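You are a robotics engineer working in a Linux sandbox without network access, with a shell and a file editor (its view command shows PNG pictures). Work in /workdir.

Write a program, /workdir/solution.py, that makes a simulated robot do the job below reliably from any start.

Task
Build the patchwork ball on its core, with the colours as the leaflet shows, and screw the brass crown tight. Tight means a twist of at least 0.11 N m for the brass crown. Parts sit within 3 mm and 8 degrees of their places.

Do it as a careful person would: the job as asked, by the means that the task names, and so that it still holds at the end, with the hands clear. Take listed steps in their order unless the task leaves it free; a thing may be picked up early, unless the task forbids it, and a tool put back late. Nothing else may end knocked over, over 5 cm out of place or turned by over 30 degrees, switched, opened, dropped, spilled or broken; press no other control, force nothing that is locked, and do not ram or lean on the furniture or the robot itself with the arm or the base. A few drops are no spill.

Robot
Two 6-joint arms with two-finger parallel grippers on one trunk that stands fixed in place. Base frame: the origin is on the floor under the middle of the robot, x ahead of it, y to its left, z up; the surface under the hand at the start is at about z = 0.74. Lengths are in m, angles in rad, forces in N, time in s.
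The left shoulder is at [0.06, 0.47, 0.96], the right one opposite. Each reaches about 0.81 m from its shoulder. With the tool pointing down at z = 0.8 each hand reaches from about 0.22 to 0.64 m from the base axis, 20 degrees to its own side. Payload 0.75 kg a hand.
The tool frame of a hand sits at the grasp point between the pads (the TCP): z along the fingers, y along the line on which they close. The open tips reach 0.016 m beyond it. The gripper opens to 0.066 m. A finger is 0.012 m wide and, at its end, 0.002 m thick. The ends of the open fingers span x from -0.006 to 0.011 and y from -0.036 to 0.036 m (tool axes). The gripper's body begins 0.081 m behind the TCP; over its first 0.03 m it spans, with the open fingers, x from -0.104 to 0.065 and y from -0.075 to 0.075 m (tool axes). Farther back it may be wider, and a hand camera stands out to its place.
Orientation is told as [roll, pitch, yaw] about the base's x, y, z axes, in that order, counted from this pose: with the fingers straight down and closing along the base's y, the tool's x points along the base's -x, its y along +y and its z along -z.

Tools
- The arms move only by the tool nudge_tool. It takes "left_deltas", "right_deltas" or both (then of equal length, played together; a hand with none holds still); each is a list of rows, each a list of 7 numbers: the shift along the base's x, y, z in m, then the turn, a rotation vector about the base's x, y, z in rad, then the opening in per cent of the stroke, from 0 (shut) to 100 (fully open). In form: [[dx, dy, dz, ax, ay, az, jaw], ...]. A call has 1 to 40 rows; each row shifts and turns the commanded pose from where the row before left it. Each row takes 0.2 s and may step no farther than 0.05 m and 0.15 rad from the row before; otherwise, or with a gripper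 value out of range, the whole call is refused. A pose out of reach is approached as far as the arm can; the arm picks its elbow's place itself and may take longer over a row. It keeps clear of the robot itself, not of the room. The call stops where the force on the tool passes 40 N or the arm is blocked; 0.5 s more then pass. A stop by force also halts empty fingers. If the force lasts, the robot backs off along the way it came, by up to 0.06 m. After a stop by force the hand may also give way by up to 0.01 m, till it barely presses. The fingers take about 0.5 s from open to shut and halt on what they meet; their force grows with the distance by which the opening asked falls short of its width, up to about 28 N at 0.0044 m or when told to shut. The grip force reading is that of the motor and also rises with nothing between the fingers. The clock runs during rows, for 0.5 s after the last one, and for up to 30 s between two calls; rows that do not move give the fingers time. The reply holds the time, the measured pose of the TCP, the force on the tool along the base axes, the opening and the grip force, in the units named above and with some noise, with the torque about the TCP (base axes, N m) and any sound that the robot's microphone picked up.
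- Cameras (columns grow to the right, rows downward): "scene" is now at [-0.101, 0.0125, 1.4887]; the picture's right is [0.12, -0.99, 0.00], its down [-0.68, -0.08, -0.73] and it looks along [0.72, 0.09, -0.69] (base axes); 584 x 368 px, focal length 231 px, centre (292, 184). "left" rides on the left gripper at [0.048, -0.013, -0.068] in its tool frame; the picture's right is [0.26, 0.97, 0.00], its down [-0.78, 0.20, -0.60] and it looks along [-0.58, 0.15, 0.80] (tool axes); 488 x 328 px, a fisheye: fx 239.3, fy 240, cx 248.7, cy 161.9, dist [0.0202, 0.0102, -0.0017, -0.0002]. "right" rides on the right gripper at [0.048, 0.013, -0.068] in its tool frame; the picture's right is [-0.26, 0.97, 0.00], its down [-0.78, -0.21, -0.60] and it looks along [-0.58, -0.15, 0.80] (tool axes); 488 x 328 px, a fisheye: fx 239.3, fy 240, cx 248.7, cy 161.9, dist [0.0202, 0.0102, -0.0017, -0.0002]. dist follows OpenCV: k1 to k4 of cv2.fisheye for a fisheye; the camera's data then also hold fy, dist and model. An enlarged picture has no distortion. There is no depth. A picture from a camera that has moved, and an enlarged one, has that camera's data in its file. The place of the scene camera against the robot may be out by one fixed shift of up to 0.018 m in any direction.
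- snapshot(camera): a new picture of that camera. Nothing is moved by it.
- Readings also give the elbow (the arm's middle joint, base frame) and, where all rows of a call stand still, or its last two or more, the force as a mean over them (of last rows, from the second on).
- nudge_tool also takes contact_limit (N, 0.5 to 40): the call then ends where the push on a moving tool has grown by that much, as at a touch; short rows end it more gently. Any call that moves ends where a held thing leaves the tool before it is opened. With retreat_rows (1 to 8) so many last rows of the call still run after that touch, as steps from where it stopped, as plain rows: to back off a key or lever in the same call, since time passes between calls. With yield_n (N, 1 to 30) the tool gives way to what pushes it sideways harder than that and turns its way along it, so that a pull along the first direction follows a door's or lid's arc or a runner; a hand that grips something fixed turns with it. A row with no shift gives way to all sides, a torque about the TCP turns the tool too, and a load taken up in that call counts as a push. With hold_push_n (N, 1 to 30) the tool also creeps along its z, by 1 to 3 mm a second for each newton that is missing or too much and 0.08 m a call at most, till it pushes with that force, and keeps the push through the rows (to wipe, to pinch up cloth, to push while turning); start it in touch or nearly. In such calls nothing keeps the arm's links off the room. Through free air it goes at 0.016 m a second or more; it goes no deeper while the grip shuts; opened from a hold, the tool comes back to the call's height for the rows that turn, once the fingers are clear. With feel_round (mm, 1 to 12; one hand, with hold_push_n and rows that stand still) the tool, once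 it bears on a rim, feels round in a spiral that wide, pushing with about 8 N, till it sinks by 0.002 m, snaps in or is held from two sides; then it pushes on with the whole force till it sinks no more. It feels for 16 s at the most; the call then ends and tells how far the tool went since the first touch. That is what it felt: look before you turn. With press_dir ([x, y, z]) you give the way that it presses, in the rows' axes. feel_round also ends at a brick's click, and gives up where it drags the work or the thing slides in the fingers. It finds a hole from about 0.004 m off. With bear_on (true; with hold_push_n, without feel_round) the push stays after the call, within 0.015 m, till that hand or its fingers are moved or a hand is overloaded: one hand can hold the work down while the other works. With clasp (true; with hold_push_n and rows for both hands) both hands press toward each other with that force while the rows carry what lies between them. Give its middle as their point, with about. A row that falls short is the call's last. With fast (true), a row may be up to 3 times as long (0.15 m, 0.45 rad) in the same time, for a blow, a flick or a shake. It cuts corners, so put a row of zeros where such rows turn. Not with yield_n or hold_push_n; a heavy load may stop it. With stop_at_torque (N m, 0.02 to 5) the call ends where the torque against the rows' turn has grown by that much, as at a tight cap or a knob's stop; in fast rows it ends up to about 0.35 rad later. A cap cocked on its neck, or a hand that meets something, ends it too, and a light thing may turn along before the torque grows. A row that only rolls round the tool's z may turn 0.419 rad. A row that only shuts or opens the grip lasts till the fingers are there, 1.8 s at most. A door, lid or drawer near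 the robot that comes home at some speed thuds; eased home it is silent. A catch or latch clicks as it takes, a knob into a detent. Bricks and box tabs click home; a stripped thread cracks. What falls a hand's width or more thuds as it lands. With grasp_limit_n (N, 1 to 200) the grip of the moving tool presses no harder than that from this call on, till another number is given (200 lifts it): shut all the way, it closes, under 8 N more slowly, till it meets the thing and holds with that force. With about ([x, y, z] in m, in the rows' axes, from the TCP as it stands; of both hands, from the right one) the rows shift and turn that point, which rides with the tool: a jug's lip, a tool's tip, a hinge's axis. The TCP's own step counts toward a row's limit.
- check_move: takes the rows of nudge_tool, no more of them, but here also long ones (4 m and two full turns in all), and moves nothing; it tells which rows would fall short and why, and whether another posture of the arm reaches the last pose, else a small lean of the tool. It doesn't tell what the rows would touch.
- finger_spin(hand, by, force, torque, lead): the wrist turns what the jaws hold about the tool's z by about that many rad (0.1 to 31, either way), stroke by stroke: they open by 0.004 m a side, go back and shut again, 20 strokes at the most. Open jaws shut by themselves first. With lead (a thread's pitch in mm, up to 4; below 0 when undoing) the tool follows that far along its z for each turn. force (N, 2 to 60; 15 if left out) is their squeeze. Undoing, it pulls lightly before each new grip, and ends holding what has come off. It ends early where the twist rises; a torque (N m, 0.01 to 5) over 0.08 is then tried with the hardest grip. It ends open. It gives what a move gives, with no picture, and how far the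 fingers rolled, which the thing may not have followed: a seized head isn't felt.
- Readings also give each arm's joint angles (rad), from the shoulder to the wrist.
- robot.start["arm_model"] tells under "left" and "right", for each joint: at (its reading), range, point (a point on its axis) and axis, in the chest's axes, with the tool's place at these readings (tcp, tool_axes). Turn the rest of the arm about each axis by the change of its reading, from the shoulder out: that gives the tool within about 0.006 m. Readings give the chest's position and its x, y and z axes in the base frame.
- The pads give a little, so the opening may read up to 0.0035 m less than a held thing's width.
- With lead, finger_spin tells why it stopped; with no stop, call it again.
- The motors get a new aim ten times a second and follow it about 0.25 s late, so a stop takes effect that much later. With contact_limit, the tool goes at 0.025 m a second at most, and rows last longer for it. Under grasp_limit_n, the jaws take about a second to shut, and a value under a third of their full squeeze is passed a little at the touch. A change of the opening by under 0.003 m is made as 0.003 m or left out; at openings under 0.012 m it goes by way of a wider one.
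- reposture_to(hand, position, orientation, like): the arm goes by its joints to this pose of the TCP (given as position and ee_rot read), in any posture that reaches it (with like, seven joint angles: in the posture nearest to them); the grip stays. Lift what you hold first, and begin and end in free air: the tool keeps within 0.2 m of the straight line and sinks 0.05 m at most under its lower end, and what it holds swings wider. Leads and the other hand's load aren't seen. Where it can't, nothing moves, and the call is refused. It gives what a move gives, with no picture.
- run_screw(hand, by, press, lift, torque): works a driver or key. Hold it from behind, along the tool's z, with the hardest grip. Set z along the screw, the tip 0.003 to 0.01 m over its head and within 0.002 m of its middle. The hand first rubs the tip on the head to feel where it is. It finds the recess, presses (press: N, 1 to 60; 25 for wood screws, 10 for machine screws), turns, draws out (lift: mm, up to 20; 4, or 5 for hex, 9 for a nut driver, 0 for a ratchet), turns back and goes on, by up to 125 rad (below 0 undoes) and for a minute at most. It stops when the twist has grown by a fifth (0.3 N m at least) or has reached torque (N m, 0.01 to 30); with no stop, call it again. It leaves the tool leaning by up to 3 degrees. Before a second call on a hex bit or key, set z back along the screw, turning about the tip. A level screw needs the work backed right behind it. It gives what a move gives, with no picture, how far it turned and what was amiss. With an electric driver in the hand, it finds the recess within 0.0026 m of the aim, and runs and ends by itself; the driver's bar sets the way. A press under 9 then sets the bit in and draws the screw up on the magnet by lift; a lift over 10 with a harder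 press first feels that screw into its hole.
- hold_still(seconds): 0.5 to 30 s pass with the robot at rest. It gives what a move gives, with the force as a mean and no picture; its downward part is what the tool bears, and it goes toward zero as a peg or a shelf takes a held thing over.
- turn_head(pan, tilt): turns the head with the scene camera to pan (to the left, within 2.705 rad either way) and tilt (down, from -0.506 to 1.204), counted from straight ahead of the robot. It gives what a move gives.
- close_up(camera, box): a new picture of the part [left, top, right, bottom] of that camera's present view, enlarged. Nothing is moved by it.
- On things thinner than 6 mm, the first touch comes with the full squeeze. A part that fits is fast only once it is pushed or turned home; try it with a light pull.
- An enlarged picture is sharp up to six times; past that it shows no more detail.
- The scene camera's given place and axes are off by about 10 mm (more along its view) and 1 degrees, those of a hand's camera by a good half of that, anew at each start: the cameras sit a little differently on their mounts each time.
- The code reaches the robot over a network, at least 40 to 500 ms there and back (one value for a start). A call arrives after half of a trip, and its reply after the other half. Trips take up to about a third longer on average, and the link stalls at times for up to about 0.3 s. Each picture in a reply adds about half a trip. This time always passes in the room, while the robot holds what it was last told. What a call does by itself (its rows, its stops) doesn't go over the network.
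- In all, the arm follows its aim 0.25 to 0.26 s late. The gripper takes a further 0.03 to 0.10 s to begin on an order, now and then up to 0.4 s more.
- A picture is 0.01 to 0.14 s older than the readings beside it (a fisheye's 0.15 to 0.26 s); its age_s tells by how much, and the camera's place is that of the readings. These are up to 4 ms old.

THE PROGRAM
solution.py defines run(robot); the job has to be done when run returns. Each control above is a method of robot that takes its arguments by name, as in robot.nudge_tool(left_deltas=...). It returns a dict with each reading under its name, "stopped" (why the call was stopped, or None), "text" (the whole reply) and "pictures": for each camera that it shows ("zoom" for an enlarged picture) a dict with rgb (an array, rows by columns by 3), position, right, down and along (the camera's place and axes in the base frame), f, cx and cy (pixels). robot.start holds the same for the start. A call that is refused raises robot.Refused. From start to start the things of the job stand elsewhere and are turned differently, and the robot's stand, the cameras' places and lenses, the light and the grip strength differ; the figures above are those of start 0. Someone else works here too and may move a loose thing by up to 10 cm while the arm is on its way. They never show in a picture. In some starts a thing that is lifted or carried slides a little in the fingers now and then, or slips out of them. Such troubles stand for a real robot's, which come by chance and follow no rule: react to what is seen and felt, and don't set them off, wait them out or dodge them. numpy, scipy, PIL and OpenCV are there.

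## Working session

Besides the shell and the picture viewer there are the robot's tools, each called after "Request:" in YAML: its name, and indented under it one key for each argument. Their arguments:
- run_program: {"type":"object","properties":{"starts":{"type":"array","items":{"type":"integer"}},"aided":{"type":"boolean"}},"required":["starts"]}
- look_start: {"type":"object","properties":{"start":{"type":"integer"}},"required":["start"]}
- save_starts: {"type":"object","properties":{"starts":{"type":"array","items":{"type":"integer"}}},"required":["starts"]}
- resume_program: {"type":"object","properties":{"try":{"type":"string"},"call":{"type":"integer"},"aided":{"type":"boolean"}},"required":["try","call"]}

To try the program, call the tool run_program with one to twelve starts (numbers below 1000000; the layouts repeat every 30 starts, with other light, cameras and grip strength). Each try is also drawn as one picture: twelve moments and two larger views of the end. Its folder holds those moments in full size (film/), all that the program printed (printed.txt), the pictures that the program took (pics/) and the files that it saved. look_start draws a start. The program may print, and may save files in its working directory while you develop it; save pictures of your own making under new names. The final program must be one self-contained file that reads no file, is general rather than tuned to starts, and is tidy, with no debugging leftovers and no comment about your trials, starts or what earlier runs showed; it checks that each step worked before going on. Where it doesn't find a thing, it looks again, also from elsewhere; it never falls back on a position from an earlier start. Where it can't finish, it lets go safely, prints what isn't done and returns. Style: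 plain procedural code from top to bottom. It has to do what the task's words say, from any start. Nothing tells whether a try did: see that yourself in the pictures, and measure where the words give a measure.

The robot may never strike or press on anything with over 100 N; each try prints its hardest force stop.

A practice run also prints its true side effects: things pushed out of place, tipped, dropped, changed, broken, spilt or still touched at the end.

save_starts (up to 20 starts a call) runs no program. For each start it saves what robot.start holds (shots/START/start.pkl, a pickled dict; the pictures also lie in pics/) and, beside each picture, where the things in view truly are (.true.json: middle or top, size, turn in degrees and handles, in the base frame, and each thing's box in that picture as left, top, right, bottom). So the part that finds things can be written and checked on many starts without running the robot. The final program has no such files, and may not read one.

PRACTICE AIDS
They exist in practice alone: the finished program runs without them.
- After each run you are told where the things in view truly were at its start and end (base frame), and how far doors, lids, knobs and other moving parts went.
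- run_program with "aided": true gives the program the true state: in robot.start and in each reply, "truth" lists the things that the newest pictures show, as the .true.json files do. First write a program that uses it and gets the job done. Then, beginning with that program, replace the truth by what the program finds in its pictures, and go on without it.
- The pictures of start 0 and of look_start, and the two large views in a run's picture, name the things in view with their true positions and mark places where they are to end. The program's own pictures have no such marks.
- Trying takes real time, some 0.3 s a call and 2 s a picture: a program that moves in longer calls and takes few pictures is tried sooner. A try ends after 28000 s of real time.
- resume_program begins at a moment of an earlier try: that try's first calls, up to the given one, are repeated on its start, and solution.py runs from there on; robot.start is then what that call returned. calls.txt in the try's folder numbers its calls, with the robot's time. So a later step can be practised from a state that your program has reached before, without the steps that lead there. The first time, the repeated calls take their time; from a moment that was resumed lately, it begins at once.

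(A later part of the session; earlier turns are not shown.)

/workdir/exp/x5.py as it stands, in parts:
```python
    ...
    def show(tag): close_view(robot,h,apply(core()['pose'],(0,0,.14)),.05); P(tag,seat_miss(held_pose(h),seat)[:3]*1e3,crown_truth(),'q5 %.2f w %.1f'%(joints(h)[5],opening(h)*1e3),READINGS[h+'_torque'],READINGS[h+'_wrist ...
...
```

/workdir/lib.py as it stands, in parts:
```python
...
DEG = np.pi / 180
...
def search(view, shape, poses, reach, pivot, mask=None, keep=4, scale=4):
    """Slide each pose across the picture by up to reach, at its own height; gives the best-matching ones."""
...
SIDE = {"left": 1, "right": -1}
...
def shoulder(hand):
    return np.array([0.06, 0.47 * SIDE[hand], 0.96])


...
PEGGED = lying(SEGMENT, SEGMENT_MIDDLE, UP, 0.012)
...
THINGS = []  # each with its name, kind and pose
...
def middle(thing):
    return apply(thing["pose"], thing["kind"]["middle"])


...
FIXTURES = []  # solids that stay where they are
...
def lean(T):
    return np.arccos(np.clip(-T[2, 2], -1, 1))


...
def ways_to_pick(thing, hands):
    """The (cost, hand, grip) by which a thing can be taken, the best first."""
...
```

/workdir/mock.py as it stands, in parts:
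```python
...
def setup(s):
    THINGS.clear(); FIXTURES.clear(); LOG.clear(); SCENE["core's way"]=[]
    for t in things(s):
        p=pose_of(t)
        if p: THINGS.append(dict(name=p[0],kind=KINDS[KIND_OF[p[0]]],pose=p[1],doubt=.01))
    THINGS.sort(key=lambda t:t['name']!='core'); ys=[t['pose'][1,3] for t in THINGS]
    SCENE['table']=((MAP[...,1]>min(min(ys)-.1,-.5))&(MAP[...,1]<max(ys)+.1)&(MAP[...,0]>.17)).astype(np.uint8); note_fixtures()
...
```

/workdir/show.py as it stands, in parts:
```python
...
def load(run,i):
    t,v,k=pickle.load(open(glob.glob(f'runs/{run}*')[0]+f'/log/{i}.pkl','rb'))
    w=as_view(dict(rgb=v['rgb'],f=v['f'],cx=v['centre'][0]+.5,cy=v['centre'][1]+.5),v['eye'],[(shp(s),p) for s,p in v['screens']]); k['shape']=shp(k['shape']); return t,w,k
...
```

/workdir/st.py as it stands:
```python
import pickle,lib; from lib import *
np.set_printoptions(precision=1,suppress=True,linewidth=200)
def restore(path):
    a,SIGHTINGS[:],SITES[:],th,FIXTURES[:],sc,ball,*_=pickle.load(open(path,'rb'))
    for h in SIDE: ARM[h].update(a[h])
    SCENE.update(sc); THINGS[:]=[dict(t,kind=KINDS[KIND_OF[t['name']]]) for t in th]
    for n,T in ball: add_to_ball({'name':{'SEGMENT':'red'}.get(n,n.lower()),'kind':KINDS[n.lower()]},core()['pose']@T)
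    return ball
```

Request:
run_program:
  starts: [4]

```text
start 4: the program ran to its end; ended at 372 s after 161 calls; force stops 0; side effects: none; picture: runs/036_start4/film.png
truly, at the start (base frame, m): ball core stand middle [0.609, -0.081, 0.81], turned 85.0 degrees; red ball segment middle [0.46, 0.154, 0.773], turned -180.0 degrees; blue ball segment middle [0.55, 0.074, 0.773], turned -180.0 degrees; cream ball segment middle [0.46, 0.234, 0.773], turned -180.0 degrees; red ball segment middle [0.55, 0.234, 0.773], turned -180.0 degrees; blue ball segment middle [0.55, 0.154, 0.773], turned -180.0 degrees; cream ball segment middle [0.46, 0.074, 0.773], turned -180.0 degrees; blue ball segment middle [0.352, -0.151, 0.761], turned -14.0 degrees; cream ball segment middle [0.467, -0.163, 0.761], turned -46.0 degrees; red ball segment middle [0.51, -0.329, 0.761], turned -158.0 degrees; blue ball segment middle [0.617, -0.497, 0.761], turned -17.0 degrees; cream ball segment middle [0.391, -0.437, 0.761], turned 4.0 degrees; red ball segment middle [0.394, -0.337, 0.761], turned -83.0 degrees; gold braid ring middle [0.636, -0.255, 0.768], turned -67.0 degrees; brass crown middle [0.433, -0.062, 0.756], turned 85.0 degrees; ring rest middle [0.636, -0.255, 0.752], turned -67.0 degrees
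truly, at the end (base frame, m): ball core stand middle [0.609, -0.081, 0.81], turned 85.0 degrees; red ball segment middle [0.46, 0.154, 0.773], turned -180.0 degrees; blue ball segment middle [0.55, 0.074, 0.773], turned -180.0 degrees; cream ball segment middle [0.46, 0.234, 0.773], turned -180.0 degrees; red ball segment middle [0.55, 0.234, 0.773], turned -180.0 degrees; blue ball segment middle [0.55, 0.154, 0.773], turned -180.0 degrees; cream ball segment middle [0.46, 0.074, 0.773], turned -180.0 degrees; blue ball segment middle [0.352, -0.151, 0.761], turned -14.0 degrees; cream ball segment middle [0.467, -0.163, 0.761], turned -46.0 degrees; red ball segment middle [0.51, -0.329, 0.761], turned -158.0 degrees; blue ball segment middle [0.617, -0.497, 0.761], turned -17.0 degrees; cream ball segment middle [0.391, -0.437, 0.761], turned 4.0 degrees; red ball segment middle [0.394, -0.337, 0.761], turned -83.0 degrees; gold braid ring middle [0.636, -0.255, 0.768], turned -67.0 degrees; brass crown middle [0.433, -0.062, 0.756], turned 85.0 degrees; segment peg board middle [0.519, 0.154, 0.757], turned -90.0 degrees
```

```bash
cd /workdir && cat runs/036*/log.txt
```

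```text
   3    7  wait [-0.1 -0.1  1.2  0.  -1.1 -0.1]
   4    8  wait [ 0.4 -0.   2.5  0.  -2.5  0.4]
   5   10  wait [ 1.1  1.   2.4 -1.1 -1.7  0.5]
   6   13  wait [ 0.8  1.8  1.8 -0.5  0.8 -0. ]
   7   16  wait [ 1.2  1.6  3.9 -0.5 -1.   0.3]
  10   22  wait [-0.2 -0.3  1.5  0.1 -1.2 -0.3]
  11   23  wait [-2.   0.   2.1  2.1 -0.5 -2.8]
  12   25  wait [-2.6  1.   2.1  2.9  0.5 -3.6]
  13   28  wait [-1.9  1.3  2.7  2.9 -0.5 -3.1]
  14   31  wait [-1.6  2.4  2.7  1.7  1.  -2.2]
  14   31  W mean [2.9 2.7 2.7 2.6 2.6 2.8] max [3.4 3.2 3.1 3.  3.2 3.3]
  63  111  B mean [4.  2.8 2.  2.  1.7 1.2] max [5.1 3.7 4.6 4.1 2.4 2. ]
 112  251  C mean [3.8 2.9 2.8 1.4 1.8 1.5] max [6.5 6.1 4.1 3.1 2.9 2.4]
 161  372  D mean [3.8 3.  1.6 1.9 1.9 2.3] max [5.8 5.5 2.6 3.2 3.6 5. ]
 161  372  END
```

```bash
cd /workdir && cat > far.py <<'E'
from mock import *
for s in range(30):
    setup(s); out=[]
    for t in THINGS:
        d=min(norm(middle(t)[:2]-shoulder(h)[:2]) for h in SIDE)
        if d>.67 and t['name']!='core':
            w=list(__import__('itertools').islice(ways_to_pick(t,SIDE),1))
            out.append('%s %.0f'%(t['name'],d*1e3)+(' NONE' if not w else ' c%.1f/l%.0f'%(w[0][2]['cost'],lean(t['pose']@w[0][2]['pose'])/DEG)))
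    if out: print(s,*out,sep=' | ')
E
OMP_NUM_THREADS=1 python3 far.py; python3 - <<'E'
import pickle
m=pickle.load(open('/workdir/shots/0/start.pkl','rb'))['arm_model']['right']
print(m if not isinstance(m,dict) else {k:(v if k!='joint' else 0) for k,v in m.items()}.keys())
for k,v in m.items():
    if isinstance(v,list) and isinstance(v[0],dict): print([j['range'] for j in v])
E
```

```text
0 | blue 700 c1.9/l35 | crown 721 c0.0/l50
2 | ring 678 c0.0/l25 | crown 697 c0.0/l40
3 | blue 741 NONE | ring 731 c0.0/l45 | crown 722 c0.0/l45
5 | blue 682 c0.3/l30 | crown 733 NONE
7 | ring 693 c0.0/l30
8 | blue 735 NONE | cream 733 NONE | crown 710 c0.0/l45
9 | ring 709 c0.0/l40
10 | blue 725 NONE | crown 713 c0.0/l40
11 | crown 696 c0.0/l40
12 | cream 709 c0.5/l40
13 | ring 700 c0.0/l35
14 | cream 687 c2.3/l40
15 | ring 678 c0.0/l25
16 | crown 683 NONE
17 | blue 727 c1.8/l40 | cream 687 c0.4/l35
18 | cream 696 c2.3/l45 | crown 721 c0.0/l45
19 | blue 730 c0.3/l55 | ring 693 c0.0/l30
21 | ring 675 c0.0/l25 | crown 672 NONE
22 | blue 670 c2.3/l30 | crown 699 c0.0/l50
23 | cream 729 NONE | cream 718 c2.3/l40 | crown 684 NONE
24 | cream 715 c2.5/l40 | blue 720 NONE
25 | blue 720 c0.1/l45 | blue 689 c0.1/l30 | red 683 NONE
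27 | blue 687 c0.3/l35 | cream 732 NONE | red 678 c0.3/l35
28 | blue 685 c0.1/l30 | blue 699 NONE
29 | blue 719 NONE | ring 684 c0.0/l25 | crown 686 c0.0/l30
dict_keys(['at', 'range', 'point', 'axis', 'slides', 'tcp', 'tool_axes'])
```

```bash
cd /workdir && grep "~~" runs/034*/log.txt | grep -v "core" | sed 's/runs.034_//; s/.log.txt//' | cut -c1-150; sed -n '/ 535 1205/,/SET DOWN/p' runs/034_start6/log.txt | grep -v "n22" | cut -c1-170 | head -24; grep -A5 " 607 1366" runs/034_start6/log.txt | tail -1 | cut -c1-150;  grep -h "tighten\|!!" runs/034_start{4,6}/log.txt | cut -c1-200
```

```text
start3: 180  468  ~~ moved cream ball segment [0.396, 0.308, 0.773] [0.392, 0.308, 0.773] -162.0 178 hand 0.13
start4: 138  302  ~~ moved cream ball segment [0.459, 0.074, 0.773] [0.456, 0.076, 0.773] -180.0 178 hand 0.09
start4: 230  500  ~~ moved cream ball segment [0.454, 0.076, 0.773] [0.451, 0.078, 0.773] 180.0 177 hand 0.09
start4: 230  500  ~~ moved segment peg board [0.513, 0.156, 0.757] [0.51, 0.158, 0.757] -90.0 0 hand 0.10
start6: 173  403  ~~ moved blue ball segment [0.49, 0.34, 0.773] [0.487, 0.342, 0.773] -156.0 178 hand 0.09
start6: 173  403  ~~ moved cream ball segment [0.44, 0.231, 0.773] [0.437, 0.233, 0.773] -157.0 177 hand 0.09
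start6: 173  403  ~~ moved segment peg board [0.462, 0.328, 0.757] [0.459, 0.33, 0.757] -66.0 0 hand 0.10
 535 1205  grip True w 26.5/27.0
 537 1207  #138 look_in_hand n1 0.58 [ 0.  -1.1 -1.9] [ 0.2 -1.3  0.2]
 537 1207  THREAD
 539 1212   #139 check_core n1 0.52 [-0.7 -1.6  0.6] [0.  0.1 0.2]
 541 1214   #140 look_in_hand n1 0.55 [-0.  -0.   0.1] [ 0.  0. -1.]
 549 1240   stirred -1.2,-0.3|11(3) 1.0,-0.4|7(3) 1.2,1.2|2(-1) 1.4,1.2|2(6) 1.3,1.0|2(10) 1.4,0.9|2(13) 1.4,0.8|2(8) 1.4,0.5|2(13)
 550 1240   #142 look_in_hand n1 0.55 [ 0.2 -0.  -0.6] [-0.4  0.3 -0.7]
 553 1245   #144 check_core n1 0.53 [0.4 0.7 1.1] [-0.1  0.1  0.1]
 555 1247   #145 look_in_hand n1 0.55 [-0.  -0.  -0.1] [-0.2 -0.9 -0.1]
 562 1270   stirred 2.6,1.5|14(2) 1.8,1.4|8(2) 1.2,0.5|7(3) 1.4,0.8|5(1) -1.0,0.4|3(4) -1.3,-0.2|2(5) -1.4,-0.4|2(7)
 563 1270   #147 look_in_hand n1 0.56 [-0.   0.1 -0.1] [-0.7  0.1 -1.1]
 566 1274   #149 check_core n1 0.54 [-1.7 -0.   1.8] [-0.1  0.  -0.5]
 568 1276   #150 look_in_hand n1 0.56 [-0.  0. -0.] [-0.  -0.4 -0.4]
 575 1299   stirred 2.5,1.9|11(3) 0.9,0.0|6(4) 1.2,0.0|6(10) -1.1,-0.1|2(2) -1.1,-0.2|2(9) -1.0,-0.3|2(13) -0.9,-0.7|2(12)
 576 1299   #152 look_in_hand n1 0.57 [ 0.1  0.  -0.4] [-0.1  0.3  0.4]
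 579 1304   #154 check_core n1 0.53 [-0.7 -0.8  1. ] [-0.   0.1 -0.1]
 581 1306   #155 look_in_hand n1 0.56 [-0.1 -0.   0. ] [-0.1 -0.8 -0.2]
 589 1332   stirred 4.3,-0.8|15(3) 2.3,1.8|8(-0) 0.3,-1.1|6(4) 2.2,-0.4|3(3) 2.2,-0.8|2(1) 2.1,-0.8|2(2) 2.0,-0.7|2(9) 1.9,-0.8|2(8)
 590 1332   #157 look_in_hand n1 0.56 [-0.2  0.1 -0.3] [-1.4 -0.2 -0. ]
 593 1337   #159 check_core n1 0.57 [1.1 0.8 1.8] [-0.  -0.  -0.5]
 595 1339   #160 look_in_hand n1 0.57 [-0.1 -0.2  2.5] [ 2.4 -3.3 -1.8]
 595 1339  threaded None
 595 1339  SET DOWN
 613 1375   #169 look_in_hand n1 0.54 [ 0.1 -0.1 -0.1] [-0.  -0.1  0.1]
 583 1308  !! nudge_tool [('stopped', 'stopped in row 14 (right hand): the torque grew by the amount asked; the commanded pose is now the measured one')]
 598 1335  tighten True [0.08, 0.08, 0.06, 0.13, 0.33, 0.29, 0.26] ([0.0, 1.0, 130.0], -137.0, 0, 'core', [0.281, -0.011], 55.0)
 346  796  !! nudge_tool [('stopped', 'stopped in row 5 (right hand): the held thing left the tool; the commanded pose is now the measured one')]
 690 1610  !! nudge_tool [('stopped', 'stopped in row 38 (left hand): the torque grew by the amount asked; the commanded pose is now the measured one')]
 704 1646  tighten True [0.09, 0.08, 0.08, 0.06, 0.38, 0.41] ([0.0, 0.0, 130.0], -63.0, 0, 'core', [0.311, 0.016], 51.0)
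```

```bash
cd /workdir && python3 - <<'E'
import glob,re,numpy as np
S={}
for d in sorted(glob.glob('runs/034*')+glob.glob('runs/026*')+glob.glob('runs/028*')):
    L=open(d+('/log.txt' if '034' in d else '/printed.txt')).read().splitlines(); first=False; n=0; odd=[]
    for l in L:
        if ' grip True' in l: first=True
        m=re.search(r'#(\d+) (\w+) n(\d+) ([\d.]+) \[(.*?)\] \[(.*?)\]',l)
        if not m: continue
        if m[2]!='any_way_up' and m[3]!='22': S.setdefault(m[2],[]).append(float(m[4]))
        if m[2]=='look_in_hand' and m[3]=='1':
            a,b=np.array(m[5].split(),float),np.array(m[6].split(),float); n+=1
            if not first and (abs(a).max()>1.5 or abs(b).max()>2.5): odd.append((m[1],a.tolist(),b.tolist()))
            first=False
    print(d,n,odd[:4])
for k,v in S.items(): print(k,len(v),np.percentile(v,[1,5,10,25,50,90]).round(2))
print(sorted(S['check_core'])[:30])
E
cat > dbg1.py <<'E'
from st import *; import show
restore('runs/034_start12/state4.pkl')
best=max((show.load('034_start12',i)[2] for i in range(52,58)),key=lambda k:k['score']); print([round(show.load('034_start12',i)[2]['score'],2) for i in range(52,58)],best['T'].round(2))
t=[t for t in THINGS if t['name']=='blue' and t['pose'][2,2]<0][0]; t['pose']=best['T']; t['doubt']=.004
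for c,h,g in list(ways_to_pick(t,SIDE))[:5]: print(c,h,g['cost'],lean(t['pose']@g['pose'])/DEG,lean(PEGGED@g['pose'])/DEG)
print(middle(t),[ (f['middle']*1e3).round() for f in FIXTURES[:7]])
E
python3 dbg1.py
```

```text
runs/026_start0 52 [('101', [0.4, 0.1, 0.2], [0.7, -8.1, -0.0])]
runs/026_start13 22 [('49', [0.8, -0.0, -0.3], [0.1, 2.9, -0.3])]
runs/026_start29 26 [('53', [0.8, -1.2, 2.1], [4.0, 0.4, -1.0])]
runs/028_start0 9 [('13', [-0.2, -0.1, 0.1], [0.6, 5.0, 1.2])]
runs/034_start1 0 []
runs/034_start11 11 []
runs/034_start12 13 [('50', [1.6, -0.8, -1.3], [-2.3, -1.3, 3.7])]
runs/034_start2 10 []
runs/034_start3 26 []
runs/034_start4 53 [('30', [4.1, -2.8, 2.5], [0.9, 5.6, 1.2]), ('47', [-0.2, 1.0, 1.9], [-3.5, -2.8, 0.9]), ('49', [-1.0, 0.1, 0.5], [-0.3, -3.5, 0.2]), ('52', [-1.2, 0.0, 0.5], [-0.0, -4.0, 0.3])]
runs/034_start6 64 [('105', [0.5, 1.1, 4.3], [3.8, 0.8, 1.7]), ('106', [0.8, 0.2, 0.0], [0.3, -8.3, -0.4]), ('109', [0.3, -0.3, -0.9], [1.2, -6.0, 1.8]), ('113', [0.4, 0.0, 0.3], [0.1, -5.1, -0.1])]
runs/034_start8 16 []
sight_core 166 [0.29 0.67 0.68 0.71 0.72 0.75]
look_at 256 [0.3  0.56 0.59 0.63 0.66 0.74]
look_in_hand 302 [0.45 0.56 0.59 0.63 0.66 0.71]
check_core 103 [0.18 0.2  0.25 0.57 0.65 0.72]
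regrip_crown 17 [0.54 0.54 0.54 0.55 0.55 0.57]
[0.16, 0.18, 0.18, 0.19, 0.19, 0.2, 0.23, 0.23, 0.24, 0.24, 0.25, 0.25, 0.26, 0.28, 0.47, 0.52, 0.53, 0.53, 0.53, 0.54, 0.54, 0.55, 0.56, 0.57, 0.57, 0.57, 0.57, 0.58, 0.58, 0.59]
[np.float64(0.33), np.float64(0.36), np.float64(0.33), np.float64(0.51), np.float64(0.44), np.float64(0.33)] [[-0.49  0.47  0.73  0.45]
 [ 0.3   0.88 -0.36  0.43]
 [-0.82  0.04 -0.57  0.79]
 [ 0.    0.    0.    1.  ]]
[0.44 0.43 0.75] [array([467., 193., 746.]), array([536., 251., 758.]), array([510., 177., 758.]), array([398., 134., 758.]), array([484., 103., 758.]), array([451., 283., 758.]), array([425., 207., 758.])]
```

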